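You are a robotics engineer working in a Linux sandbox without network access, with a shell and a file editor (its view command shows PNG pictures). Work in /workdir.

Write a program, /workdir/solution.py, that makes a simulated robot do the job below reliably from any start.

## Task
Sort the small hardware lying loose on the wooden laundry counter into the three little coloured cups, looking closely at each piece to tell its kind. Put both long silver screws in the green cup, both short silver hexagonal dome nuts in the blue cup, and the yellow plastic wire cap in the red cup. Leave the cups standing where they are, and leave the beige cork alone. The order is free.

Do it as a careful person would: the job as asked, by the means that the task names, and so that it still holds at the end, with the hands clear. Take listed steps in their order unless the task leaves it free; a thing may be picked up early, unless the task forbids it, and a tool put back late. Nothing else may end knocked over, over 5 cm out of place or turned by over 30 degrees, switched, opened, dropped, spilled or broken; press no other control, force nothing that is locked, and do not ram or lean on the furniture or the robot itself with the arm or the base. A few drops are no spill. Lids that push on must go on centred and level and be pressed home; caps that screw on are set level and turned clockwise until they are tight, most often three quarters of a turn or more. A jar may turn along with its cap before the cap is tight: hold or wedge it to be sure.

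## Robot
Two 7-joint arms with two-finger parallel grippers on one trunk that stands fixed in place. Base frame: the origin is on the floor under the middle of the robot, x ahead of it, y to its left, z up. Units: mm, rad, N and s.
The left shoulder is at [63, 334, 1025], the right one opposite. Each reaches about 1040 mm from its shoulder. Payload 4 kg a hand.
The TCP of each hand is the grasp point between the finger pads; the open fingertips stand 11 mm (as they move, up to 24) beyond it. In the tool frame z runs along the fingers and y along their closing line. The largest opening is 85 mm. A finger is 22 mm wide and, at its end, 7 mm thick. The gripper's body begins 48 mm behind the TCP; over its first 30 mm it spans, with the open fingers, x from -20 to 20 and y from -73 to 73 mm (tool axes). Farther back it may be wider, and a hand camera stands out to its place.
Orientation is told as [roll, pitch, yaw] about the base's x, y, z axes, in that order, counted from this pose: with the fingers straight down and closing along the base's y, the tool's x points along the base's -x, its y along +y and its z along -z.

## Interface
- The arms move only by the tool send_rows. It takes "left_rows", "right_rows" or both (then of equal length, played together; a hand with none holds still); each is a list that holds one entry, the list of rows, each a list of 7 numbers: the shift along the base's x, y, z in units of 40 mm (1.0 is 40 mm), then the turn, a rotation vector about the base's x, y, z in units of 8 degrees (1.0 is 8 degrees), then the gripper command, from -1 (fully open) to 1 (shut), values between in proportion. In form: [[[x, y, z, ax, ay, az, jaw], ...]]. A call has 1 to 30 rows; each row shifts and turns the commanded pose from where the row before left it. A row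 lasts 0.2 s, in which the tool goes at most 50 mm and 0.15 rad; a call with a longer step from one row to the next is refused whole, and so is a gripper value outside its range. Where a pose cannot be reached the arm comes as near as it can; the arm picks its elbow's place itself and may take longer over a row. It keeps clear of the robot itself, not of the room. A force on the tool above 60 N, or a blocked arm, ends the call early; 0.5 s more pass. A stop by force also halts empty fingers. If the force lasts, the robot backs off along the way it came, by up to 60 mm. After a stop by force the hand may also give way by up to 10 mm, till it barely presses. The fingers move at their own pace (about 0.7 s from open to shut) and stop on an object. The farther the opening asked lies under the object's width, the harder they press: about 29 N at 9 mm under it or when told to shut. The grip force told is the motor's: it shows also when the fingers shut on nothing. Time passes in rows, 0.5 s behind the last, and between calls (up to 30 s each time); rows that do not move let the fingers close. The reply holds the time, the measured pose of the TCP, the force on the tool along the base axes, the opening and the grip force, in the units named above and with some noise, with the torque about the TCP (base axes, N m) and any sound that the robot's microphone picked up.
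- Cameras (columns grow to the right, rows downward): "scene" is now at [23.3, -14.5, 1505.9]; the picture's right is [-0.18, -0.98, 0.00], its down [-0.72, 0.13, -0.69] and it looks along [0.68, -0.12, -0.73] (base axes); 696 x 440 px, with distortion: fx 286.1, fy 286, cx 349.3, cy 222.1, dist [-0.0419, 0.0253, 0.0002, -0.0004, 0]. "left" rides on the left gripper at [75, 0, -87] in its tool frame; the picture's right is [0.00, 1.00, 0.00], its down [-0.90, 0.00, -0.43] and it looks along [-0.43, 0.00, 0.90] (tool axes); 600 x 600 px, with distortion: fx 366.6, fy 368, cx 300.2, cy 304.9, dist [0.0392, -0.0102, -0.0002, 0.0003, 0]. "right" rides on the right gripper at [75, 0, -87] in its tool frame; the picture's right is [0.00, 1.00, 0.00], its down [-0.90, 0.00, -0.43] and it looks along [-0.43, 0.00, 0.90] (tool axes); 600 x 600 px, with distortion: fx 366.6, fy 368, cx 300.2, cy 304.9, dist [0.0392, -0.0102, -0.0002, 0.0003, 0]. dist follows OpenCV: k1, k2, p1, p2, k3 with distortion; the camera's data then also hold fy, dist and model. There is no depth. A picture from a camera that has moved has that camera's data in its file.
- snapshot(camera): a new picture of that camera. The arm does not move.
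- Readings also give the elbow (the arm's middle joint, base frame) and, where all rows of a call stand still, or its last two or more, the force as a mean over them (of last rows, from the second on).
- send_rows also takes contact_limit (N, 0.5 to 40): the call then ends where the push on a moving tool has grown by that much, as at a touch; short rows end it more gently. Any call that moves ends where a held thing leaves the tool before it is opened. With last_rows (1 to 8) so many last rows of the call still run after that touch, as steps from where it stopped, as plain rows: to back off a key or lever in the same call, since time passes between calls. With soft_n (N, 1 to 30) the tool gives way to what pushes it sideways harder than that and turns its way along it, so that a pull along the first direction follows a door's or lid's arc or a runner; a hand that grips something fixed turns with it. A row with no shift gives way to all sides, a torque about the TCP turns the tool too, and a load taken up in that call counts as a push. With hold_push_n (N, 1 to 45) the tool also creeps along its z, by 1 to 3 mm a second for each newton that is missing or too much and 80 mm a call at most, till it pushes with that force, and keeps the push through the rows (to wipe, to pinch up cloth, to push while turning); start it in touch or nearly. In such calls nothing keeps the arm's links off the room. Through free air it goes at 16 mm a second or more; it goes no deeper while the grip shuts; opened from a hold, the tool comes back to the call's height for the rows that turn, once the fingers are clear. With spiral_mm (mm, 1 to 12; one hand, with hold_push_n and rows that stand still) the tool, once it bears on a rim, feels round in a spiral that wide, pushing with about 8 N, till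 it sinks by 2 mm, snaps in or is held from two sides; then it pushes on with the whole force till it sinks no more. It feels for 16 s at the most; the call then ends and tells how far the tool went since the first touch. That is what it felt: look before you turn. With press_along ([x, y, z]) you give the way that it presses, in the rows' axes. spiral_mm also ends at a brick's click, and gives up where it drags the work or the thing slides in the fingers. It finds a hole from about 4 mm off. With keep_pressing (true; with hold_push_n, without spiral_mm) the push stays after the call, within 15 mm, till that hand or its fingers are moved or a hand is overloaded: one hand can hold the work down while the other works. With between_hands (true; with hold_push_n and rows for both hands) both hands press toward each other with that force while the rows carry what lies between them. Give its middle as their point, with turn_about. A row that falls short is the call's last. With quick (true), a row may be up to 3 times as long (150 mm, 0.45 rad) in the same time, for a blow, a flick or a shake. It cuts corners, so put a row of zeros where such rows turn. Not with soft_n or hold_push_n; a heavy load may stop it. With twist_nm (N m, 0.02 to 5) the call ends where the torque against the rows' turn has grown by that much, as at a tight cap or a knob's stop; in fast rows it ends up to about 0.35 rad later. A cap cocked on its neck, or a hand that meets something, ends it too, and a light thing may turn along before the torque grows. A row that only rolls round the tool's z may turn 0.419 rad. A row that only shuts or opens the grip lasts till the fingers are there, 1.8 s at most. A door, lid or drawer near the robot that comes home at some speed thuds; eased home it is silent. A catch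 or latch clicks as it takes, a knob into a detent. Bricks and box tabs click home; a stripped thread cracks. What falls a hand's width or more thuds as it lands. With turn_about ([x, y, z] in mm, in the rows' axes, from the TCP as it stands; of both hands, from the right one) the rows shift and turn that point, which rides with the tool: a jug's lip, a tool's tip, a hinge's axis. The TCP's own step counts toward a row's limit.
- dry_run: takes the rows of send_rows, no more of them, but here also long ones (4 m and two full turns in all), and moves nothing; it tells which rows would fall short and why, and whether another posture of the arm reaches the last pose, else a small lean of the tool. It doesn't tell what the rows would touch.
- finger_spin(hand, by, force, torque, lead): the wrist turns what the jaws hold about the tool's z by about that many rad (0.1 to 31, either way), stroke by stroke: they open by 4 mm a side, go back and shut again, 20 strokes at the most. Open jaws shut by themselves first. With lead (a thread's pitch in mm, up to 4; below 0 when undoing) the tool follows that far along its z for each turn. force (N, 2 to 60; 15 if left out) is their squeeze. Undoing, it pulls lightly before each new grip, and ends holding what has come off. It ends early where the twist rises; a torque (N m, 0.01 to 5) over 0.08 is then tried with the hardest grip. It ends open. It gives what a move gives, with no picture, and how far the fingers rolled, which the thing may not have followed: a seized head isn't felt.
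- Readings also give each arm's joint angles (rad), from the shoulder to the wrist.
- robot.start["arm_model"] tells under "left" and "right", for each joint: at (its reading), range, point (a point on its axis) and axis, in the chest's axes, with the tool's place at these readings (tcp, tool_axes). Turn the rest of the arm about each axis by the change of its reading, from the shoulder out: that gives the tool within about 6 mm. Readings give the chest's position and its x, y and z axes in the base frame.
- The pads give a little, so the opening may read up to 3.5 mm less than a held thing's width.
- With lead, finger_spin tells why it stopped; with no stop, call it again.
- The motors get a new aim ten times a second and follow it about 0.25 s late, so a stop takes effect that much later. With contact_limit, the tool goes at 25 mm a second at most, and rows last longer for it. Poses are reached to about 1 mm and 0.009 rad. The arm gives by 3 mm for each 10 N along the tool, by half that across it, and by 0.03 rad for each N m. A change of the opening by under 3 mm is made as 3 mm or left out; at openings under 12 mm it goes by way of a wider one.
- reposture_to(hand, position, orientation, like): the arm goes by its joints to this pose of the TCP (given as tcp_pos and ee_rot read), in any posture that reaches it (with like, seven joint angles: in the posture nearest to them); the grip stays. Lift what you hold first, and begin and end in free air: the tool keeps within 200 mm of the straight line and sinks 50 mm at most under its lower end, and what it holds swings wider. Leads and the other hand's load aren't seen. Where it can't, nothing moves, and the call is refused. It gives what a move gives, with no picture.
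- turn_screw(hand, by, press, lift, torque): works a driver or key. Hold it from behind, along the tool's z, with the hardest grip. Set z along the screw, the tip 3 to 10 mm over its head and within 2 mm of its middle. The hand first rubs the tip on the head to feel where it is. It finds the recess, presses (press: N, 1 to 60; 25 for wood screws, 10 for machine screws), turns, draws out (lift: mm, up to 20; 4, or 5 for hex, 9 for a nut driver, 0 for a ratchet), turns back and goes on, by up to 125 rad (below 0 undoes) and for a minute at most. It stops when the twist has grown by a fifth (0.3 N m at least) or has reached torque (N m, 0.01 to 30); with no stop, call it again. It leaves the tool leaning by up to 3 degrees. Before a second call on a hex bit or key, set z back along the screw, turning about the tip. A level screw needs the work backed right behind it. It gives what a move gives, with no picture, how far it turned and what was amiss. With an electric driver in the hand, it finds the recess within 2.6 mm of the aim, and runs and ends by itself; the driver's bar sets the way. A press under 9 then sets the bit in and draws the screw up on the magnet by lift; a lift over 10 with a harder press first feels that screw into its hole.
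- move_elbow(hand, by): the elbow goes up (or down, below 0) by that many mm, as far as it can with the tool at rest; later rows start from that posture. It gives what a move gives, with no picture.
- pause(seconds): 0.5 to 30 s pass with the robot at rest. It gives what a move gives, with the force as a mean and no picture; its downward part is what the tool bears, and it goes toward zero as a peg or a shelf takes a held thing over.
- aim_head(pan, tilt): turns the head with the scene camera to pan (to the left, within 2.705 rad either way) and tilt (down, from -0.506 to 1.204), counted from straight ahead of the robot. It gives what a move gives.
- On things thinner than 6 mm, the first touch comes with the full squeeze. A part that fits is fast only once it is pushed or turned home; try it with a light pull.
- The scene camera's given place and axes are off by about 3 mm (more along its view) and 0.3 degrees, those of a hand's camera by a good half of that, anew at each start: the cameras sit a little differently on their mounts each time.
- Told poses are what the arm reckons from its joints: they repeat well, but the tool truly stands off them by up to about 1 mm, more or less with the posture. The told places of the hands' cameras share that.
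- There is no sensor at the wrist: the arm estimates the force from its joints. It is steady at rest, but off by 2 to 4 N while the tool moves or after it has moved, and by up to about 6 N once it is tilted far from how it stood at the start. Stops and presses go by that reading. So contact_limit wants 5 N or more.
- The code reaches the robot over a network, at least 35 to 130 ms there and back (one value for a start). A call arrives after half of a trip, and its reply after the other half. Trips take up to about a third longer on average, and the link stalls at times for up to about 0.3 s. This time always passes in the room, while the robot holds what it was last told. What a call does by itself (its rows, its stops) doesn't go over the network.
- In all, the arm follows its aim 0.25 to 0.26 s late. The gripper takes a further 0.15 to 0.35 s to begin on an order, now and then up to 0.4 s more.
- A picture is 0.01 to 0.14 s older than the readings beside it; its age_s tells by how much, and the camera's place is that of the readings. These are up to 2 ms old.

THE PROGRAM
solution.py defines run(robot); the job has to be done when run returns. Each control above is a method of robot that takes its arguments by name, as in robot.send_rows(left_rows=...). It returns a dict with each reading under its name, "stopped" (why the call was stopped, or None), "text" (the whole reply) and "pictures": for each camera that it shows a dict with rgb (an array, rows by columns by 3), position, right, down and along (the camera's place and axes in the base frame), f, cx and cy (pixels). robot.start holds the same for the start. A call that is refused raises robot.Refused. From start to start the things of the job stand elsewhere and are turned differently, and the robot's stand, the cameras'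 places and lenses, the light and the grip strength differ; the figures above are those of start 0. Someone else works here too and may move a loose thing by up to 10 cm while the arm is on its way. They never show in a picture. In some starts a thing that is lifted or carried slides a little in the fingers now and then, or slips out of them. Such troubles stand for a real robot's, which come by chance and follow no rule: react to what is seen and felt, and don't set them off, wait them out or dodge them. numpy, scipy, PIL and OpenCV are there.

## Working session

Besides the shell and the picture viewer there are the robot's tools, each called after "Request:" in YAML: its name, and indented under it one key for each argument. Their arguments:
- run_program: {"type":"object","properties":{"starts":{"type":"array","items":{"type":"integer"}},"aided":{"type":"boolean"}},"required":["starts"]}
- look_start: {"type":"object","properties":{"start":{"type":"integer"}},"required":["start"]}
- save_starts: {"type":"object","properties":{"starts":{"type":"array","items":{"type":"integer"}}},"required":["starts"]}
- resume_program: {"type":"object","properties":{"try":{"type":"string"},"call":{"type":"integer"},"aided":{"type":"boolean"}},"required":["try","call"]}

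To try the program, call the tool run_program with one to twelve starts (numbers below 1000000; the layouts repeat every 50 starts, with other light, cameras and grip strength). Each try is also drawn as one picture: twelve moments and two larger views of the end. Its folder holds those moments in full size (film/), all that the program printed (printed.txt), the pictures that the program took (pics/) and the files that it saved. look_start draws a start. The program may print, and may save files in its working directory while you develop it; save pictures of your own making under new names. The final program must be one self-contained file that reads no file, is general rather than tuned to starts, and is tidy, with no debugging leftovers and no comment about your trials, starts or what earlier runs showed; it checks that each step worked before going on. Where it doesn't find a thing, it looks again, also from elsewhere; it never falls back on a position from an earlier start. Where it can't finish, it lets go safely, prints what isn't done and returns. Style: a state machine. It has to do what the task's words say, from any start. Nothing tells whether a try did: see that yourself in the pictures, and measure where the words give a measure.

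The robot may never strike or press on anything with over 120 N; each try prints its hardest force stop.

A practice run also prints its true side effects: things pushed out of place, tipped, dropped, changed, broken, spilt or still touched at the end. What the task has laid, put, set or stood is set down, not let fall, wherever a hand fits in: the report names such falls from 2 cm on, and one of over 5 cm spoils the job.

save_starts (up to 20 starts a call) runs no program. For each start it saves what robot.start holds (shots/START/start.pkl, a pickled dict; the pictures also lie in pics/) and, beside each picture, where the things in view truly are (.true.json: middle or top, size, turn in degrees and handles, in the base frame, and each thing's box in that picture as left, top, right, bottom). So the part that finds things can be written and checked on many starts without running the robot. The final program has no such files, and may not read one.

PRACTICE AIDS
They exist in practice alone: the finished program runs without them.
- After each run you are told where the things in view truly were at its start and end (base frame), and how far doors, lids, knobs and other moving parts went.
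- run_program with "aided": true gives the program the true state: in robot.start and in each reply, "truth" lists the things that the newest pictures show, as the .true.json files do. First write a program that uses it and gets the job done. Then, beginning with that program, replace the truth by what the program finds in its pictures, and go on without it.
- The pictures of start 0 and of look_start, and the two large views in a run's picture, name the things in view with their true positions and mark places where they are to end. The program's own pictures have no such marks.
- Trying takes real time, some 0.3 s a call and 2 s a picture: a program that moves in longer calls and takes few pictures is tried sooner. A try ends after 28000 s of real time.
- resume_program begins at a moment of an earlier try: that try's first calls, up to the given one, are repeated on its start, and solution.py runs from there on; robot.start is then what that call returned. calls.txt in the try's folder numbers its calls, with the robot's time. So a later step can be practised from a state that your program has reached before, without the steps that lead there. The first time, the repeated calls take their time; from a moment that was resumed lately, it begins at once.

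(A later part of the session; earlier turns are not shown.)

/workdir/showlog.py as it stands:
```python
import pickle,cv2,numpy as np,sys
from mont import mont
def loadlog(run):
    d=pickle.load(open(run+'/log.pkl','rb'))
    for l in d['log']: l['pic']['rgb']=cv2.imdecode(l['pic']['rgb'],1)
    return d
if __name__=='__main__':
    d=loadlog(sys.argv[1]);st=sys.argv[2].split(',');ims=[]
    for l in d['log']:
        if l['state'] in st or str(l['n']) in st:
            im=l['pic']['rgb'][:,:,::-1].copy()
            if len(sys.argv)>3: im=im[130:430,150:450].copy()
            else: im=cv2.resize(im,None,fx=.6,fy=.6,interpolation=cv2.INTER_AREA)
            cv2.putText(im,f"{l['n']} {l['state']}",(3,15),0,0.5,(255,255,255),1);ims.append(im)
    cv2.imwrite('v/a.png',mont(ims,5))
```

```bash
cd /workdir && ls runs/030_start119 runs/030_start119/pics | head -80 && cat runs/030_start119/printed.txt | tail -30 && cat chk.py
```

```text
runs/030_start119:
calls.txt
film
film.png
log.pkl
pics
printed.txt
solution.py

runs/030_start119/pics:
000_left.json
000_left.png
000_right.json
000_right.png
000_scene.json
000_scene.png
006_scene.json
006_scene.png
008_right.json
008_right.png
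011_right.json
011_right.png
013_right.json
013_right.png
016_right.json
016_right.png
018_right.json
018_right.png
021_right.json
021_right.png
026_left.json
026_left.png
029_left.json
029_left.png
032_left.json
032_left.png
034_left.json
034_left.png
039_left.json
039_left.png
054_left.json
054_left.png
057_left.json
057_left.png
061_left.json
061_left.png
064_left.json
064_left.png
070_right.json
070_right.png
072_right.json
072_right.png
076_right.json
076_right.png
086_right.json
086_right.png
090_right.json
090_right.png
093_right.json
093_right.png
097_right.json
097_right.png
099_right.json
099_right.png
101_right.json
101_right.png
105_right.json
105_right.png
115_right.json
115_right.png
118_right.json
118_right.png
121_right.json
121_right.png
125_right.json
125_right.png
127_right.json
127_right.png
129_right.json
129_right.png
  #149 send t261.0 r [827.1, -400.8, 1065.9] w31.3 F[-0.9, 0.8, 0.8] q[0.12, 0.97, 0.32, 0.39, 0.1, 1.4, -0.83] el[406.0, -294.0, 1262.0]  
  #150 send t266.4 r [858.5, -402.0, 971.0] w31.3 F[-1.0, -0.4, 1.0] q[0.12, 1.06, 0.32, 0.49, 0.1, 1.2, -0.88] el[427.0, -291.0, 1227.0]  
   refine [-0.6 -1.1] [ 0.2 -0.6]
STATE GRASP 151 nut[ 882.9 -426.4]
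  #152 send t267.8 r [862.6, -406.8, 960.0] w31.3 F[-1.0, 0.3, 0.8] q[0.11, 1.08, 0.32, 0.49, 0.09, 1.19, -0.88] el[431.0, -294.0, 1220.0]  
  #153 send t269.8 r [874.2, -420.2, 931.1] w31.3 F[-2.3, 0.3, 0.3] q[0.09, 1.15, 0.32, 0.42, 0.09, 1.19, -0.88] el[445.0, -303.0, 1193.0]  
  #154 send t272.3 r [876.1, -419.7, 926.2] w31.3 F[-1.7, 1.4, 2.4] q[0.09, 1.16, 0.32, 0.41, 0.09, 1.18, -0.88] el[446.0, -302.0, 1189.0] stopped in row 9 (right hand): the force on the tool changed by as much as was asked; the commanded pose now l 
   touch [-0.53  1.11 -1.05 -0.   -0.   -0.01]
  #155 send t273.1 r [876.0, -419.7, 926.2] w31.3 F[-1.7, 1.4, 1.7] q[0.09, 1.16, 0.32, 0.41, 0.09, 1.18, -0.88] el[446.0, -302.0, 1189.0]  
  #156 send t274.5 r [875.6, -419.8, 926.5] w15.2 F[-2.5, 1.1, 0.7] q[0.09, 1.16, 0.32, 0.43, 0.09, 1.17, -0.87] el[445.0, -302.0, 1192.0]  
  #157 send t276.1 r [857.0, -401.4, 969.4] w15.2 F[-0.8, 0.2, 0.3] q[0.13, 1.07, 0.32, 0.49, 0.1, 1.21, -0.89] el[428.0, -289.0, 1225.0]  
STATE CARRY 157 nut[ 882.9 -426.4]
  #158 send t280.2 r [925.7, -160.0, 967.2] w15.2 F[-2.1, 2.2, 1.2] q[0.18, 1.0, -0.06, 0.8, 0.1, 0.55, -0.06] el[410.0, -274.0, 1252.0]  
   cup [-2.3  0.6] 0.42 cost 12.8
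STATE RELEASE 159 nut[ 882.9 -426.4]
  #160 send t281.4 r [922.2, -158.5, 968.3] w15.2 F[0.3, 1.6, 1.1] q[0.17, 1.0, -0.07, 0.8, 0.09, 0.56, -0.05] el[408.0, -276.0, 1255.0]  
  #161 send t283.1 r [922.9, -158.5, 945.0] w15.2 F[0.4, 2.7, 0.9] q[0.17, 1.01, -0.06, 0.84, 0.1, 0.49, -0.05] el[412.0, -274.0, 1248.0]  
   release [ 939.68 -155.44  928.66    0.19    0.78    0.15] [ 0.1   0.27 -0.39  0.   -0.   -0.  ] load [ 5.6  1.8 17.7]
  #163 send t284.7 r [923.0, -158.6, 945.5] w19.5 F[0.4, 2.7, 0.9] q[0.17, 1.01, -0.06, 0.84, 0.1, 0.49, -0.05] el[412.0, -275.0, 1249.0]  
  #164 send t286.4 r [923.0, -159.5, 966.8] w19.5 F[-0.6, 1.1, 0.3] q[0.17, 0.99, -0.07, 0.82, 0.09, 0.54, -0.05] el[408.0, -276.0, 1255.0]  
STATE CONFIRM 165 nut[ 882.9 -426.4]
  #166 send t289.2 r [763.3, -129.0, 1061.6] w19.5 F[-0.9, 2.1, 1.8] q[0.34, 0.54, 0.05, 1.39, 0.14, 0.42, -0.22] el[265.0, -263.0, 1386.0]  
  #167 send t290.9 r [835.8, -172.7, 1065.3] w85.2 F[-0.4, 1.4, 1.0] q[0.26, 0.94, 0.07, 0.42, 0.06, 1.3, -0.23] el[391.0, -248.0, 1272.0]  
   area 368.5 before 231.75
STATE CHOOSE 168 nut[ 882.9 -426.4]
STATE FINISH 168 nut[ 882.9 -426.4]
  #169 send t294.4 r [457.5, -280.7, 1195.0] w85.2 F[-2.5, 1.6, 1.3] q[0.16, 0.14, 0.03, 1.24, 0.0, 1.66, -0.12] el[119.0, -326.0, 1441.0]  
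  #170 repo t296.1 r [309.3, -350.2, 1213.7] w85.2 F[-0.4, -0.3, -0.1] q[-0.09, -0.13, -0.01, 1.44, 0.0, 1.83, 0.09] el[6.0, -330.0, 1442.0]  
All five pieces are in their cups.
END                                                                                                                                                                                                                                                                                                                                                                                                                                                                                                                                                                                                                                                                                                                                                                                                                                                                                                                                                                                                                                                                                                                                                                                                                                                                                                                                                                                                                                                                                                                                                                                                                                                                                                                                                                                                                                                                                                                                                                                                                                                                                                                                                                                                                                                                                                           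                                                                                                                                                                                                                                                                                                                                                                                                                                                                                                                                                                                                                                                                                                                                                                                                             
from showlog import *
import glob,re,os
np.set_printoptions(suppress=True,linewidth=200,precision=1)
for run in sorted(glob.glob(sys.argv[1]),key=lambda r:(r[:8],int(r.split('start')[1]))):
    txt=open(run+'/printed.txt').read().splitlines()
    odd=[l[:170] for l in txt if not l.startswith((' ','STATE','END'))]
    stops=[re.sub(r' F\[.*el\[[^]]*\]','',l)[:190] for l in txt if l.startswith('  #') and not re.search(r'\] *$',l) and 'changed by as much' not in l]
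    snd=[re.sub(r' F\[.*el\[[^]]*\]','',l)[:190] for l in txt if l.startswith('  #') and ('sound' in l or 'heard' in l)]
    falls=[float(re.findall(r'[-\d.]+',l.split('load')[1])[2]) for l in txt if l.startswith('   release')]
    st=[l.split()[1] for l in txt if l.startswith('STATE')]
    print('==',run[5:],'falls',falls,'tries',st.count('INSPECT_CUP'),'search',st.count('SEARCH'),'carry',st.count('CARRY'),'setdown',st.count('SET_DOWN'),'norefine',st.count('GRASP')-sum(l.startswith('   refine') for l in txt),'areas',[re.findall(r'[\d.]+',l)[0].split('.')[0] for l in txt if l.startswith('   area')])
    for l in odd+stops+snd:
        if not l.startswith('All five'): print('    ',l)
    if not any(l.startswith('All five') for l in odd): print('     NOT FINISHED')
    if not os.path.exists(run+'/log.pkl'): continue
    d=pickle.load(open(run+'/log.pkl','rb'))
    known=[];ends={}
    for l in d['log']:
        T=[t for t in l['truth'] or [] if t['centre'][2]<1000]
        for t in T:
            if t['name'] in('muffin cup','cork') or t['name'].endswith(' can'):
                c=np.array(t['centre'])
                if not any(n==t['name'] and np.linalg.norm(c-k)<1.5 for n,k in known):
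                    if sum(n==t['name'] for n,k in known)>=(3 if t['name']=='muffin cup' else 1): print('     moved',l['n'],l['state'],t['name'],c,t['tilt'],'by',min(np.linalg.norm(c-k) for n,k in known if n==t['name']).round())
                    known.append((t['name'],c))
        if l['state']=='CONFIRM':
            eye=np.array(l['pic']['position'][:2]);cups=[t for t in T if t['name']=='muffin cup']
            if cups:
                cup=min(cups,key=lambda t:np.linalg.norm(t['centre'][:2]-eye));c=np.array(cup['centre'])
                ins=[(t['name'].split()[1],int(np.linalg.norm(t['centre'][:2]-c[:2])),int(t['centre'][2]-900)) for t in T if t['name'] in('wood screw','cap nut','wire cap') and np.linalg.norm(t['centre'][:2]-c[:2])<33]
                if ins: ends[ins[0][0]]=ins
    if ends: print('     in cups',list(ends.values()))
```

```bash
cd /workdir && cat src/3_sight.py
```

```text
def morph(mask, operation, radius):
    disc = cv2.getStructuringElement(cv2.MORPH_ELLIPSE, (2 * radius + 1,) * 2)
    return cv2.morphologyEx(np.uint8(mask), operation, disc) > 0


def grown(mask, radius):
    return morph(mask, cv2.MORPH_DILATE, radius)


def blobs(mask, least, most=np.inf):
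    """The connected parts of a mask whose number of cells lies in a range, largest first."""
    _, labels, stats, _ = cv2.connectedComponentsWithStats(np.uint8(mask))
    return [labels == n for n in np.argsort(-stats[:, 4]) if n and least <= stats[n, 4] <= most]


def local_median(values):
    return cv2.medianBlur(np.uint8(np.clip(values * 80 + 80.5, 0, 255)), 35) / 80 - 1


class Patch:
    """A picture's colours at a grid of places: tint (log R/G, log G/B), light, and what is in view."""

    def __init__(self, places, layers):
        self.places = places
        self.tint = layers[..., :2] - layers[..., 1:3]
        self.light = layers[..., :3].mean(axis=-1)
        self.visible = np.pad(layers[1:-1, 1:-1, 3] > 0.99, 1)

    def coloured(self, colour):
        warm, yellow = self.tint[..., 0], self.tint[..., 1]
        return self.visible & {"green": (warm < -0.1) & (yellow > 0.25),
                               "blue": (warm < -0.15) & (yellow < -0.15),
                               "red": (warm > 0.55) & (warm > 2 * yellow),
                               "brown": (warm > 0.1) & (warm < 0.6) & (yellow > 0.3) & (yellow < 0.9)}[colour]

    def against_wood(self):
        """The tint's depth along that of the usual wood (0 is grey, 1 is wood), and its hue across it."""
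        brown = self.coloured("brown")
        usual = np.median(self.tint[brown], axis=0) if brown.any() else np.array([0.3, 0.55])
        return self.tint @ usual / (usual @ usual), self.tint @ unit(bearing(usual) + np.pi / 2)


class View:
    """A picture, with the means to read it as seen from above."""

    def __init__(self, picture):
        self.picture = picture
        self.eye = np.array(picture["position"], float)
        self.frame = np.array([picture["right"], picture["down"], picture["along"]])
        logs = np.log(cv2.GaussianBlur(picture["rgb"].astype(np.float32), (0, 0), 0.8) + 10)
        self.layers = np.dstack([logs, np.pad(np.ones_like(logs[1:-1, 1:-1, 0]), 1)])

    def pixels(self, rays):
        """The columns and rows of directions given in the camera's own axes."""
        lens = self.picture
        k1, k2 = lens["dist"][:2]
        flat = rays[..., :2] / np.maximum(rays[..., 2:], 1e-3)
        square = np.minimum(np.sum(flat ** 2, axis=-1, keepdims=True), 2.5)
        flat = flat * (1 + k1 * square + k2 * square ** 2)
        return np.float32(flat * [lens["f"], lens["fy"]] + [lens["cx"], lens["cy"]])

    def sample(self, pixels):
        return cv2.remap(self.layers, pixels, None, cv2.INTER_LINEAR, borderMode=cv2.BORDER_REPLICATE)

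    def patch(self, places, height):
        """What the picture shows at a grid of places that lie this high over the counter."""
        rays = (places - self.eye[:2]) @ self.frame.T[:2] + (TOP + height - self.eye[2]) * self.frame[:, 2]
        return Patch(places, self.sample(self.pixels(rays)))

    def lifted(self, xy, height, new_height):
        """The place at a new height that lies on the same ray."""
        drop = self.eye[2] - TOP
        return self.eye[:2] + (xy - self.eye[:2]) * (drop - new_height) / (drop - height)


def counter_corners(view):
    """The front right and back left corners of the wooden top, from the head's camera."""
    patch = view.patch(grid((200, -900), (1300, 600), 4), 0)
    depth, hue = patch.against_wood()
    parts = blobs(morph(patch.visible & (depth > 0.72) & (np.abs(hue) < 0.25), cv2.MORPH_OPEN, 6), 15000)
    if not parts:
        raise Hindered("the counter is not in view")
    x = patch.places[parts[0].sum(axis=1) > 25, 0, 0]
    y = patch.places[0, parts[0].sum(axis=0) > 25, 1]
    front = view.lifted(np.array([x[0], 0]), 0, -TOP_THICKNESS)[0]      # the front face is wood too
    return np.array([front, y[0]]), np.array([x[-1], y[-1]])


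def finger_skew(view, opening):
    """How far a hand's camera sits off its told place, judged by where the fingertips appear."""
    half = opening / 2
    edges = [((10.5, half + y, -2.7), (0, -1)) for y in np.linspace(1, 6, 8)]
    edges += [((x, half, -2.7), (-1, 0)) for x in np.linspace(10, -10, 12)]
    edges += [((10.5, half + 7, z), (1, 0)) for z in np.linspace(-3, -10, 4)]
    skews = grid((-5, -5), (5, 5), 0.2).reshape(-1, 2)
    contrast = np.zeros(len(skews))
    for (point, outward), side in product(edges, (1, -1)):
        ray = (np.array(point) * [1, side, 1] - LENS) @ LENS_AXES.T
        pixels = view.pixels(ray + np.pad(skews, ((0, 0), (0, 1))))[None]
        step = np.float32(outward) * np.float32([1.5 * side, 1.5])
        contrast += (view.sample(pixels + step) - view.sample(pixels - step))[0, :, 0]
    return skews[np.argmax(contrast)]


class HandView(View):
    """A picture from a hand's camera, mapped to 1 mm cells, and the things on the counter that it shows."""
    LEVEL = 4.0     # the map's height over the counter

    def __init__(self, picture, opening, skew, room):
        super().__init__(picture)
        self.eye -= skew @ self.frame[:2]
        self.layers[grown(self.fingers(opening, skew), 6), 3] = 0
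        low = np.clip(self.eye[:2] - 280, room.low - 25, room.high - 25)
        high = np.clip(self.eye[:2] + 280, room.low + 25, room.high + 25)
        self.map = self.patch(grid(low, high, 1), self.LEVEL)
        self.top = self.counter(room)
        self.painted = np.any([self.map.coloured(colour) for colour in CUPS], axis=0)
        depth, hue = self.map.against_wood()
        self.grey = 1 - depth / np.maximum(local_median(np.where(self.painted, 1, depth)), 0.4)
        self.yellow = hue - np.clip(local_median(np.where(self.painted, 0, hue)), -0.1, 0.1)
        self.wood = self.top & (hue > -0.25) & (hue < 0.17) & (depth > 0.4) & (depth < 2.2) & (self.grey < 0.25)
        self.plain = self.wood & (np.abs(hue) < 0.11)       # without the tinges that labels have too
        self.bare = morph(self.plain & (depth > 0.64) & (depth < 1.7), cv2.MORPH_OPEN, 3)
        pale = self.top & (np.abs(depth) < 0.5) & (np.abs(hue) < 0.2) & ~self.painted
        self.lids = sum(blobs(morph(pale, cv2.MORPH_OPEN, 12), 5500), np.zeros_like(pale))
        self.cups = [cup for cup in map(self.cup, CUPS) if cup]
        self.hardware = self.pieces()
        self.things = self.cups + self.hardware + self.corks()

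    def fingers(self, opening, skew):
        """The pixels that the hand itself covers."""
        half = opening / 2
        tip = np.interp(opening, (35, WIDE), (-2, -15))
        pad = [*product((-11, 11), (half, half + 7), (tip, tip - 38))]
        link = [*product((-11, 10), (half + 4, half + 13), (tip - 13, tip - 42))]
        lever = [*product((-14, 16), (half + 2, half + 20), (tip - 38,)),
                 *product((-14, 16), (min(half, 12), 66), (-74,))]
        palm = [*product((-20, 16), (0, 70), (-71, -79))]
        covered = np.zeros(self.layers.shape[:2], np.uint8)
        for part, side in product((pad, link, lever, palm), (1, -1)):
            rays = (np.array(part) * [1, side, 1] - LENS) @ LENS_AXES.T + np.r_[skew, 0]
            cv2.fillConvexPoly(covered, cv2.convexHull(np.int32(self.pixels(rays).round())), 1)
        return covered > 0

    def counter(self, room):
        """The cells that show the counter's top, with its front edge taken from this picture."""
        x, y = np.moveaxis(self.map.places, -1, 0)
        between = self.map.visible & (y > room.low[1] + 5) & (y < room.high[1] - 5)
        steps = np.clip(np.gradient(self.map.tint.sum(axis=-1), axis=0), -0.1, 0.1)
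        steps = np.sum(steps * between, axis=1) * (np.abs(x[:, 0] - room.low[0]) < 20)
        front = x[np.argmax(steps), 0] if steps.max() > 1.5 else room.low[0] - 5
        return between & (x > front + 2)

    def read(self, mask, places):
        """A mask of this view's cells, looked up at a grid of places."""
        index = np.float32(places - self.map.places[0, 0])[..., ::-1].copy()
        return cv2.remap(np.uint8(mask), index, None, cv2.INTER_NEAREST) > 0

    def shows_bare(self, xy):
        return self.read(self.wood, grid(xy - 5, xy + 5, 1)).all()

    def nearest(self, name, xy, within):
        return nearest([thing for thing in self.things if thing.name == name], xy, within)

    def shows(self, cup):
        """Whether a cup still covers the place where it stood."""
        ring = cup.xy + (CUP_RADIUS - 6) * unit(np.linspace(0, 2 * np.pi, 90))[None]
        ring = self.lifted(ring, CUP_HEIGHT, self.LEVEL)
        return self.read(self.wood, ring).mean() < 0.08 < self.read(self.map.coloured(cup.name), ring).mean()

    def cup(self, colour):
        """The cup of this colour, fitted to its outline; the quality is the share of that seen."""
        best = None
        for blob in blobs(self.map.coloured(colour), 300)[:3]:
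            xy = self.lifted(self.map.places[blob].mean(axis=0), self.LEVEL, CUP_HEIGHT)
            patch = self.patch(grid(xy - 75, xy + 75, 0.5), CUP_HEIGHT)
            shape = morph(morph(patch.coloured(colour), cv2.MORPH_CLOSE, 2), cv2.MORPH_OPEN, 1)
            joined = blobs(shape | (grown(shape, 24) & ~patch.visible), 600)    # the fingers cut it into parts
            shape &= joined[0] if joined else False
            if not shape.any():
                continue
            hull = cv2.fillConvexPoly(np.uint8(shape), cv2.convexHull(cv2.findNonZero(np.uint8(shape))), 1) > 0
            edge = patch.places[shape & grown(~shape, 1) & grown(~hull, 4) & ~grown(~patch.visible, 3)][::3]
            if len(edge) < 30:
                continue
            for span, step, slack in ((30, 2, 3), (3, 0.25, 0.8)):
                tries = grid(xy - span, xy + span, step).reshape(-1, 1, 2)
                off = self.off_cup(edge, tries)
                off -= np.clip(np.median(off, axis=1, keepdims=True), -2, 0.5)      # blur shifts the edge
                chosen = np.argmin(np.minimum(np.abs(off), slack).sum(axis=1))
                xy, fits = tries[chosen, 0], np.abs(off[chosen]) < 1.2
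            share = len(np.unique(np.floor(bearing(edge[fits] - xy) / np.pi * 18))) / 36
            inside = patch.visible & (norm(patch.places - xy) < CUP_RADIUS)
            if (fits.mean() > 0.6 and shape[inside].sum() > 0.4 * inside.sum()
                    and share > (best.quality if best else 0.23)):
                best = Thing(colour, xy, quality=share)
        return best

    def off_cup(self, places, xy):
        """How far places at rim height lie outside the outline of a cup that stands at xy."""
        drop = self.eye[2] - TOP
        heights = np.linspace(0, CUP_HEIGHT, 5)
        radii = np.linspace(CUP_FOOT, CUP_RADIUS, 5) * (drop - CUP_HEIGHT) / (drop - heights)
        return np.min([norm(places - self.lifted(xy, height, CUP_HEIGHT)) - radius
                       for height, radius in zip(heights, radii)], axis=0)

    def contents(self, cup):
        """The area in square mm that things inside a cup take up, and its middle."""
        patch = self.patch(grid(cup.xy - 24, cup.xy + 24, 0.5), 12)
        inside = patch.visible & (norm(patch.places - cup.xy) < 24)
        lining = inside & patch.coloured(cup.name)
        if not lining.any():
            raise Hindered(f"the inside of the {cup.name} cup is not in view")
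        own = np.median(patch.tint[lining], axis=0)
        other = (patch.tint @ own / (own @ own) < 0.55) & (patch.light > np.median(patch.light[lining]) + 0.15)
        taken = patch.places[morph(inside & other, cv2.MORPH_OPEN, 1)]
        return Contents(len(taken) / 4, taken.mean(axis=0) - cup.xy if len(taken) else np.zeros(2))

    def surroundings(self):
        """The cells that are hidden by the fingers or a cup's mouth, and those that a cup's wall covers."""
        hidden, walls = ~self.map.visible, np.zeros_like(self.top)
        rims = self.lifted(self.map.places, self.LEVEL, CUP_HEIGHT)
        for cup in self.cups:
            near = norm(rims - cup.xy) < 2 * CUP_RADIUS
            walls[near] |= self.off_cup(rims[near], cup.xy) < 2.5
            hidden = hidden | (norm(rims - cup.xy) < CUP_RADIUS + 1)
        return hidden, walls

    def pieces(self):
        """The hardware that lies loose and in full view, with wood around it."""
        hidden, walls = self.surroundings()
        ground = self.top & ~hidden & ~grown(self.painted, 1)
        metal = ground & (self.grey > 0.2) & (np.abs(self.yellow) < 0.2)
        plastic = ground & (self.yellow > 0.13)
        found = []
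        for mask, tell in ((metal, self.screw_or_nut), (plastic, self.cap)):
            for blob in blobs(morph(morph(mask, cv2.MORPH_CLOSE, 1), cv2.MORPH_OPEN, 1), 55, 900):
                around = grown(blob, 12) & ~grown(blob, 2) & ground & ~walls
                wood = around & self.wood
                if (wood.sum() > max(0.8 * around.sum(), 250) and self.plain[wood].mean() > 0.5
                        and not hidden[grown(blob, 1)].any() and np.sum(grown(blob, 6) & self.painted & ~walls) < 8
                        and np.percentile(self.map.light[blob], 90) > np.median(self.map.light[wood]) - 0.5):
                    found.append(tell(blob))
        return [piece for piece in found if piece]

    def strays(self):
        """Metal or plastic that lies so close to a cup that its rim, shadow or colour may hide what it is."""
        hidden, walls = self.surroundings()
        marks = ((self.grey > 0.35) | (self.yellow > 0.2)) & self.top & ~hidden & ~walls
        sharp = np.hypot(*np.gradient(self.map.light))
        shapes = [self.spread(blob, 6)
                  for blob in blobs(morph(morph(marks, cv2.MORPH_CLOSE, 1), cv2.MORPH_OPEN, 1), 60, 600)
                  if np.percentile(sharp[blob], 75) > 0.1]
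        return [Thing("stray", xy, axis, np.pi * (length > 2.5 * width))
                for xy, axis, length, width in shapes if nearest(self.cups, xy, TIGHT + 10)]

    def spread(self, blob, height):
        """The middle, long direction, length and width of a blob that lies at this height."""
        places = self.lifted(self.map.places[blob], self.LEVEL, height)
        axis = bearing(np.linalg.eigh(np.cov(places.T))[1][:, 1])
        sides = np.array([unit(axis), unit(axis + np.pi / 2)])
        low, high = np.percentile(places @ sides.T, (1.5, 98.5), axis=0)
        return (low + high) / 2 @ sides, axis, *(high - low + 1)

    def screw_or_nut(self, blob):
        """Tells a long, thin screw from a short nut with facets; finds the screw's head or the nut's flats."""
        if np.percentile(self.grey[blob], 75) < 0.4:
            return None
        xy, axis, length, width = self.spread(blob, 4)
        if 29 < length < 46 and 3.5 < width < 10:
            along, across = ((self.map.places[blob] - xy) @ unit(axis + np.array([0, np.pi / 2])).T).T
            bend = np.polyfit(along / 18, across, 2)[0]
            ahead, behind = (np.ptp(across[side * along > length / 2 - 6]) for side in (1, -1))
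            return Thing("screw", xy, axis + np.pi * (behind > ahead), np.pi) if abs(bend) < 1.8 else None
        xy, _, length, width = self.spread(blob, 9)
        if length > 23 or width < max(8.5, length / 2):
            return None
        patch = self.patch(grid(xy - 12, xy + 12, 0.3), 8)
        radius = norm(patch.places - xy)
        slopes = [np.gradient(layer) for layer in (patch.light, 2 * patch.tint.sum(axis=-1))]
        slopes = np.concatenate([(x + 1j * y)[np.abs(radius - 8.7) < 2] for x, y in slopes])
        flats = np.mean(np.abs(slopes) ** 1.5 * np.exp(6j * np.angle(slopes)))
        if patch.light[radius < 6.5].std() < 0.08 and abs(flats) < 0.006:   # neither a dome nor a sharp hexagon
            return None
        return Thing("nut", xy, np.angle(flats) / 6 + np.pi / 2, np.pi / 3)

    def cap(self, blob):
        """The wire cap; if it looks long it may be lying, and is to be gripped across."""
        xy, axis, length, width = self.spread(blob, 8)
        if 9 < width < 19 and length < 36 and np.percentile(self.yellow[blob], 75) > 0.2:
            return Thing("cap", xy, axis, np.pi * (length > 1.35 * width))
        return None

    def corks(self):
        """The cork, if in view: as brown as the counter, but with a light, sharp, round top."""
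        patch = self.patch(self.map.places, CORK_HEIGHT)
        x, y = np.gradient(patch.light - cv2.GaussianBlur(patch.light, (0, 0), 2))
        slopes = (x + 1j * y) / np.sqrt(x ** 2 + y ** 2 + 0.03 ** 2)
        offsets = grid((-12, -12), (12, 12), 1)
        ring = np.exp(-(norm(offsets) - CORK_RADIUS) ** 2 / 0.8)
        ring = -ring / ring.sum() * np.exp(1j * bearing(offsets))
        score = cv2.filter2D(slopes.real, -1, ring.real) + cv2.filter2D(slopes.imag, -1, ring.imag)
        depth, hue = patch.against_wood()
        score *= morph(patch.visible & (np.abs(hue) < 0.15) & (depth > 0.55), cv2.MORPH_ERODE, 10)
        best = np.unravel_index(np.argmax(score), score.shape)
        return [Thing("cork", patch.places[best], quality=score[best])] if score[best] > 0.47 else []
```

```bash
cd /workdir && cat src/4_room.py
```

```text
class Room:
    """What is known of the counter: its edges, the things on it and the space that they take."""
    CELL = 2.0

    def __init__(self, low, high):
        self.low, self.high = low, high     # corners of the top: front right, back left
        self.cells = grid(low - 150, high + 150, self.CELL)
        # What views have shown of each cell: on the counter's top, and at the height of a can's lid.
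        self.seen, self.bare, self.lidded, self.airy = np.zeros((4, *self.cells.shape[:2]), bool)
        self.things = []

    def named(self, *names):
        return [thing for thing in self.things if thing.name in names]

    def cup(self, colour):
        return next(iter(self.named(colour)), None)

    def forget(self, thing):
        self.things = [other for other in self.things if other is not thing]

    def clear(self, xy, radius):
        """Takes the place of a piece that is about to be moved for free."""
        self.forget(nearest(self.named(*KINDS), xy, radius))
        self.bare |= norm(self.cells - xy) < radius

    def inset(self, xy):
        """How far places lie inside the counter's edges."""
        return np.minimum(xy - self.low, self.high - xy).min(axis=-1)

    def off_cabinet(self, xy):
        return norm(np.maximum(xy - self.low - CABINET, 0))

    def absorb(self, view):
        """Brings up to date what is believed about the part of the counter that a view shows."""
        self.things = [old for old in self.things if old.name == "cork" or not view.shows_bare(old.xy)]
        for new in view.things:
            if new.name in CUPS:
                same = self.named(new.name)
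                if same and new.quality < same[0].quality and not 6 < norm(new.xy - same[0].xy) < 150:
                    continue
            else:
                rivals = self.named(*KINDS) if new.name in KINDS else self.named(new.name)
                same = [old for old in rivals if norm(old.xy - new.xy) < 12 and old not in view.things]
            self.things = [old for old in self.things if old not in same] + [new]
        self.seen |= view.read(view.top, self.cells)
        self.bare |= view.read(view.bare, self.cells)
        behind = view.lifted(self.cells, CAN_HEIGHT, view.LEVEL)
        self.lidded |= view.read(view.lids, behind)
        self.airy |= view.read(view.bare, behind)

    def off(self, thing):
        """How far each cell lies from a piece or the cork."""
        kind = KINDS.get(thing.name)
        radius, half = (kind.width / 2, (kind.length - kind.width) / 2) if kind else (CORK_FOOT, 0)
        offset = self.cells - thing.xy
        along = np.clip(offset @ unit(thing.axis), -half, half)
        return norm(offset - along[..., None] * unit(thing.axis)) - radius

    def obstacles(self, without):
        """Layers of obstacles other than the cups: their height, and each cell's distance from them."""
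        clutter = self.seen & ~self.bare & (self.inset(self.cells) > 10)
        for cup in self.named(*CUPS):
            clutter &= norm(self.cells - cup.xy) > CUP_RADIUS + 6
        small = self.named(*KINDS, "cork")
        for thing in small:
            clutter &= self.off(thing) > 6
        tall = morph(clutter & grown(morph(clutter, cv2.MORPH_OPEN, 7), 15), cv2.MORPH_CLOSE, 12)
        tall |= grown(morph(self.lidded & ~self.airy, cv2.MORPH_OPEN, 3), 5)    # a can's side may look like wood
        low = morph(clutter, cv2.MORPH_OPEN, 1)
        for thing in small:
            if thing is not without:
                low |= self.off(thing) < 0
        y = self.cells[..., 1]
        sides = (y < self.low[1] - SIDE_GAP) | (y > self.high[1] + SIDE_GAP)
        return [(height, self.CELL * np.minimum(cv2.distanceTransform(np.uint8(~mask), cv2.DIST_L2, 5), 500))
                for height, mask in ((LOW, low), (TALL, tall), (SIDE_HEIGHT, sides))]


def hand_balls(opening):
    """Balls (x, y, z from the fingertips, and radius) that cover the hand and its cameras."""
    half = opening / 2
    side = [(7, half + 3, -4, 5), (-7, half + 3, -4, 5), (5, half + 6, -16, 8), (-5, half + 6, -16, 8),
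            (0, half + 7, -32, 13), (0, half + 10, -52, 17), (0, half / 2 + 28, -74, 20),
            (0, half / 4 + 43, -98, 20), (0, 48, -118, 20), (62, 25, -175, 26)]
    middle = [(0, 0, -125, 40), (0, 0, -170, 46), (0, 0, -220, 46), (0, 0, -270, 46),
              (0, 0, -WRIST, 55), (78, 0, -124, 25)]
    return np.array(side + [(x, -y, z, r) for x, y, z, r in side] + middle, float)


def finger_corners(opening):
    """Outer corners of the fingers' ends, from the fingertips."""
    ups = (0, 4, 8, 11, 15, 19, 24, 33, 44)
    outs = opening / 2 + np.interp(ups, (0, 11, 22, 33, 44), (7, 13, 13, 14, 18))
    return np.array([(x, side * out, -up) for up, out in zip(ups, outs) for x in (-11, 11) for side in (-1, 1)])


def cheapest(poses, cost):
    return poses[np.argmin(cost)], cost.min()


class Planner:
    """Chooses a hand's poses by cost: within reach, clear of obstacles, leaning no more than needed."""
    RISKY, IMPOSSIBLE = 300.0, 1000.0

    def __init__(self, room, hand, without=None):
        self.room, self.hand = room, hand
        self.layers = room.obstacles(without)
        self.cups = [cup for cup in room.named(*CUPS) if cup is not without]

    def outward(self, xy):
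        return bearing(xy - SHOULDER[self.hand][:2])

    def clearance(self, poses, opening):
        """The least gap between the hand and arm at each pose and the obstacles."""
        balls = hand_balls(opening)
        centres = carried(poses, balls[:, :3])
        places, heights = centres[..., :2], centres[..., 2] - TOP
        index = np.rint((places - self.room.cells[0, 0]) / Room.CELL).astype(int)
        rows, columns = np.moveaxis(np.clip(index, 0, np.array(self.room.seen.shape) - 1), -1, 0)
        gaps = [(distance[rows, columns], heights - height) for height, distance in self.layers]
        gaps.append((self.room.high[0] - SHELF_DEPTH - places[..., 0], SHELF_HEIGHT - heights))
        gaps.append((self.room.off_cabinet(places), CABINET_HEIGHT - heights))
        walls = np.interp(heights, (0, CUP_HEIGHT), (CUP_FOOT + 2, CUP_RADIUS + 1))
        gaps += [(norm(places - cup.xy) - walls, heights - CUP_HEIGHT) for cup in self.cups]
        gaps = np.min([np.hypot(*np.maximum(gap, 0)) for gap in gaps], axis=0) - balls[:, 3]
        arm = np.linspace(SHOULDER[self.hand][:2], wrist(poses)[..., :2], 10)[4:]
        return np.minimum(gaps.min(axis=-1), self.room.off_cabinet(arm).min(axis=0) - FOREARM)

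    def cost(self, poses, opening, least_gap=-np.inf):
        """What speaks against each pose, for the arm and for the things around."""
        wrists, gap = wrist(poses), self.clearance(poses, opening)
        outward = self.outward(poses[..., :2])
        twist = np.abs(poses[..., 3] - outward)
        inward = -np.sum(poses[..., 4:] * unit(outward), axis=-1)
        other = PARKED["left" if self.hand == "right" else "right"]
        apart = np.minimum(norm(poses[..., :2] - other[:2]), norm(wrists[..., :2] - other[:2]))
        barred = (norm(wrists - SHOULDER[self.hand]) > REACH) | (twist > 2.1) | (inward > 0.2) | (apart < 250)
        return self.IMPOSSIBLE * (barred | (gap < least_gap)) + excess(16, gap, 6) + excess(3, gap, 1) + 0.2 * twist ** 2

    def view(self, xy, aside):
        """A pose that has a place well in the picture, from above it or so far aside; and its cost."""
        pitch, roll, back = combinations(np.arange(0, 0.81, 0.05), np.arange(-0.4, 0.41, 0.1),
                                         np.arange(0, 241, 15))
        zero = np.zeros(len(pitch))
        poses = np.c_[zero, zero, zero + TOP + TRAVEL, zero, pitch, roll]
        eye = np.clip(xy + aside, self.room.low + 20, self.room.high)
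        poses[:, :2] = eye - back[:, None] * unit(self.outward(eye)) - carried(poses, LENS[None])[:, 0, :2]
        rays = ((np.r_[xy, TOP] - carried(poses, LENS[None])) @ axes(poses) @ LENS_AXES.T)[:, 0]
        slant = np.abs(rays[:, :2] / rays[:, 2:] + [0, 0.15])
        return cheapest(poses, self.cost(poses, WIDE, 0) + excess(slant, [0.45, 0.3], 0.1).sum(axis=1)
                        + 8 * (pitch - 0.25) ** 2 + 12 * roll ** 2 + back / 30)

    def way(self, start, goal, opening):
        """Waypoints between two high poses: straight, or by the gate where something is in between."""
        blocked = self.clearance(np.linspace(start, goal, 20)[1:-1], opening).min() < -5
        if blocked: print("   via gate", start.round(2), goal.round(2))  # DEV
        return [GATE[self.hand]] * int(blocked) + [goal]

    def raised(self, pose, opening):
        """A pose at travel height from which a straight line leads down to this one."""
        back, side = combinations(np.arange(0, 151, 10), np.arange(-60, 61, 20))
        outward = self.outward(pose[:2])
        poses = np.tile(pose, (len(back), 1))
        poses[:, :2] += side[:, None] * unit(outward + np.pi / 2) - back[:, None] * unit(outward)
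        poses[:, 2] = max(pose[2], TOP + TRAVEL)
        ways = np.linspace(pose, poses, 6)[1:]
        return cheapest(poses, self.cost(ways, opening).sum(axis=0) + np.hypot(back, side) / 50)[0]

    def grasp(self, piece, bias, failed):
        """The pose in which the fingers touch the counter on both sides of a piece; and its cost.

        The middle of the fingers should come to stand past the piece by the bias. Headings that
        have failed before are avoided.
        """
        kind = KINDS[piece.name]
        outward = self.outward(piece.xy)
        headings = outward + wrap(piece.axis - outward + np.arange(0, 6.28, piece.period or np.pi / 9))
        heading, pitch, roll, past = combinations(headings[np.abs(headings - outward) < 2.1],
                                                  np.arange(-10, 11) * 0.06, np.arange(-6, 7) * 0.05,
                                                  np.arange(-3, 4) * 2.0)
        lowest, slack = 0, 0    # where along the heading the fingers should come lowest; a poor bite's cost
        if piece.name == "screw":       # the shank lies highest next to the head, and sinks towards the tip
            ahead = np.cos(heading - piece.axis)
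            past, lowest = 2.5 * ahead, 13 * ahead
            slack = excess(1.6, np.clip(3.9 - 22 * pitch * ahead, 2.4, 3.9) - 9.4 * np.abs(roll), 0.25)
        lean = pitch[:, None] * unit(heading) + roll[:, None] * unit(heading + np.pi / 2)
        poses = np.c_[piece.xy + past[:, None] * unit(heading), np.zeros(len(heading)), heading, lean]
        poses = at_height(poses, finger_corners(kind.opening)[:4], 0)
        under = 11 * np.abs(pitch) + (lowest - past) * pitch    # the gap that a leaning finger leaves there
        cost = (self.cost(poses, kind.opening) + self.cost(withdrawn(poses, CARRY), kind.opening)
                + (pitch / 0.25) ** 2 + (roll / kind.roll) ** 2 + (roll / kind.roll / 1.5) ** 4
                + (under / 2.5) ** 2 + ((past - bias) / 6) ** 2 + slack)
        return cheapest(poses, cost + sum(4.0 * (np.abs(wrap(heading - old)) < 0.4) for old in failed))

    def rake(self, piece, cup):
        """The two ends of a stroke past a cup by which shut fingers push a piece away; and its cost."""
        xy = piece.xy
        outward, radius, away = self.outward(xy), norm(xy - cup.xy), bearing(xy - cup.xy)
        way, flip, pitch, roll = combinations((-1, 1), (0, np.pi), np.arange(-12, 13) * 0.048, np.arange(-6, 7) * 0.1)
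        along = way[:, None] * unit(away + np.pi / 2)
        clear = CUP_RADIUS + 12 - 27 * pitch        # of the rim, for the middle of the fingers
        past = np.clip(clear - radius, 0, 6.5)
        poses = np.c_[xy + past[:, None] * unit(away), np.zeros(len(way)), outward + wrap(away + flip - outward),
                      roll[:, None] * along - pitch[:, None] * unit(away)]
        poses = at_height(poses, finger_corners(0)[:4], 0)
        length = np.sqrt(max(76 ** 2 - radius ** 2, 900))
        start, end, beyond = (poses + np.pad(far * along, ((0, 0), (0, 4))) for far in (-40, length - 15, length + 15))
        under = 11 * np.abs(pitch) + past * pitch + 14 * np.maximum(roll, 0)    # the gap at the leading edge
        wedging = way * np.sin(2 * (piece.axis - away)) * (piece.period > 0)    # meet a screw's outer end first
        cost = (self.cost(np.array([withdrawn(start, CARRY), start, poses, end, beyond]), 0).sum(axis=0)
                + excess(clear - radius - past, 0, 2) + (under / 2) ** 2 + (roll / 0.3) ** 2
                + excess(60, self.room.inset(beyond[:, :2]), 10) + 2 * wedging)
        return cheapest(np.stack([start, end], axis=1), cost)

    def release(self, cup, kind, load, opening, contents):
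        """The deepest pose that keeps the fingers and their load off a cup's wall; and its cost."""
        outward = self.outward(cup.xy)
        turn, lean, ahead = combinations(np.arange(-6, 7) * np.pi / 12, np.arange(0, 0.86, 0.04),
                                         np.arange(-9, 13, 1.5))
        poses = np.c_[cup.xy + ahead[:, None] * unit(outward), np.zeros(len(turn)),
                      outward + turn, lean[:, None] * unit(outward)]
        points = np.r_[load, finger_corners(opening)]
        places = carried(poses, points)
        wall = CUP_FLOOR + (norm(places[..., :2] - cup.xy) - CUP_ROOM) / CUP_FLARE
        taken = contents.area > TRACE
        lowest = np.clip(wall, CUP_FLOOR + taken * kind.height + 1.5, CUP_HEIGHT + 3)
        poses[:, 2] = TOP + (lowest - places[..., 2]).max(axis=1)
        middle = carried(poses, load).mean(axis=1) - np.r_[cup.xy, TOP + CUP_FLOOR]
        crowded = excess(kind.spacing / (2 - taken), norm(middle[:, :2] - taken * contents.middle), 5)
        cost = (self.cost(poses, opening) + self.cost(at_height(poses, points, CARRY), opening)
                + (middle[:, 2] / 10) ** 2 + excess(middle[:, 2], 17, 2) + excess(norm(middle[:, :2]), 5, 3)
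                + (lean / 0.45) ** 2 + (lean / 0.6) ** 4 + crowded)
        return cheapest(poses, cost)

    def rest(self, gripped, opening):
        """A pose like the one of a grip, at a free place on the counter that both hands reach."""
        middle = np.array([self.room.low[0] + 130, 0])
        x, y, turn = combinations(np.arange(-70, 151, 20), np.arange(-200, 201, 20), np.arange(-4, 5) * 0.3)
        lean = norm(gripped[4:]) * unit(bearing(gripped[4:]) + turn)
        poses = np.c_[middle + np.c_[x, y], np.full(len(x), gripped[2]), gripped[3] + turn, lean]
        roomy = excess(35, self.clearance(poses, opening), 10)
        return cheapest(poses, self.cost(poses, opening) + roomy + np.hypot(x, y) / 50 + np.abs(turn))[0]

    def route(self, start, goal, opening, shun):
        """Waypoints for a low carry that keeps from the counter's edge and passes beside the things to shun."""
        part, side, turned, up = combinations((0.25, 0.5, 0.75), np.arange(-160, 161, 20),
                                              (0, 0.25, 0.5, 0.75, 1), (0, TRAVEL - CARRY))
        vias = start + (goal - start) * np.c_[part, part, part, turned, part, part]
        vias[:, :3] += np.c_[side[:, None] * unit(bearing(goal[:2] - start[:2]) + np.pi / 2), up]
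        ways = np.r_[np.linspace(start, vias, 16)[1:], np.linspace(vias, goal, 16)[:-1]]
        cost = self.cost(ways, opening)
        cost = cost.max(axis=0) + cost.mean(axis=0) + excess(70, self.room.inset(ways[..., :2]), 15).mean(axis=0)
        for thing in shun:
            room = 35 + (CUP_RADIUS if thing.name in CUPS else CORK_FOOT)
            cost += excess(room, norm(ways[..., :2] - thing.xy).min(axis=0), 15)
        return cheapest(vias, cost + np.abs(side) / 60 + np.abs(turned - part) + up / 8)[0], goal
```

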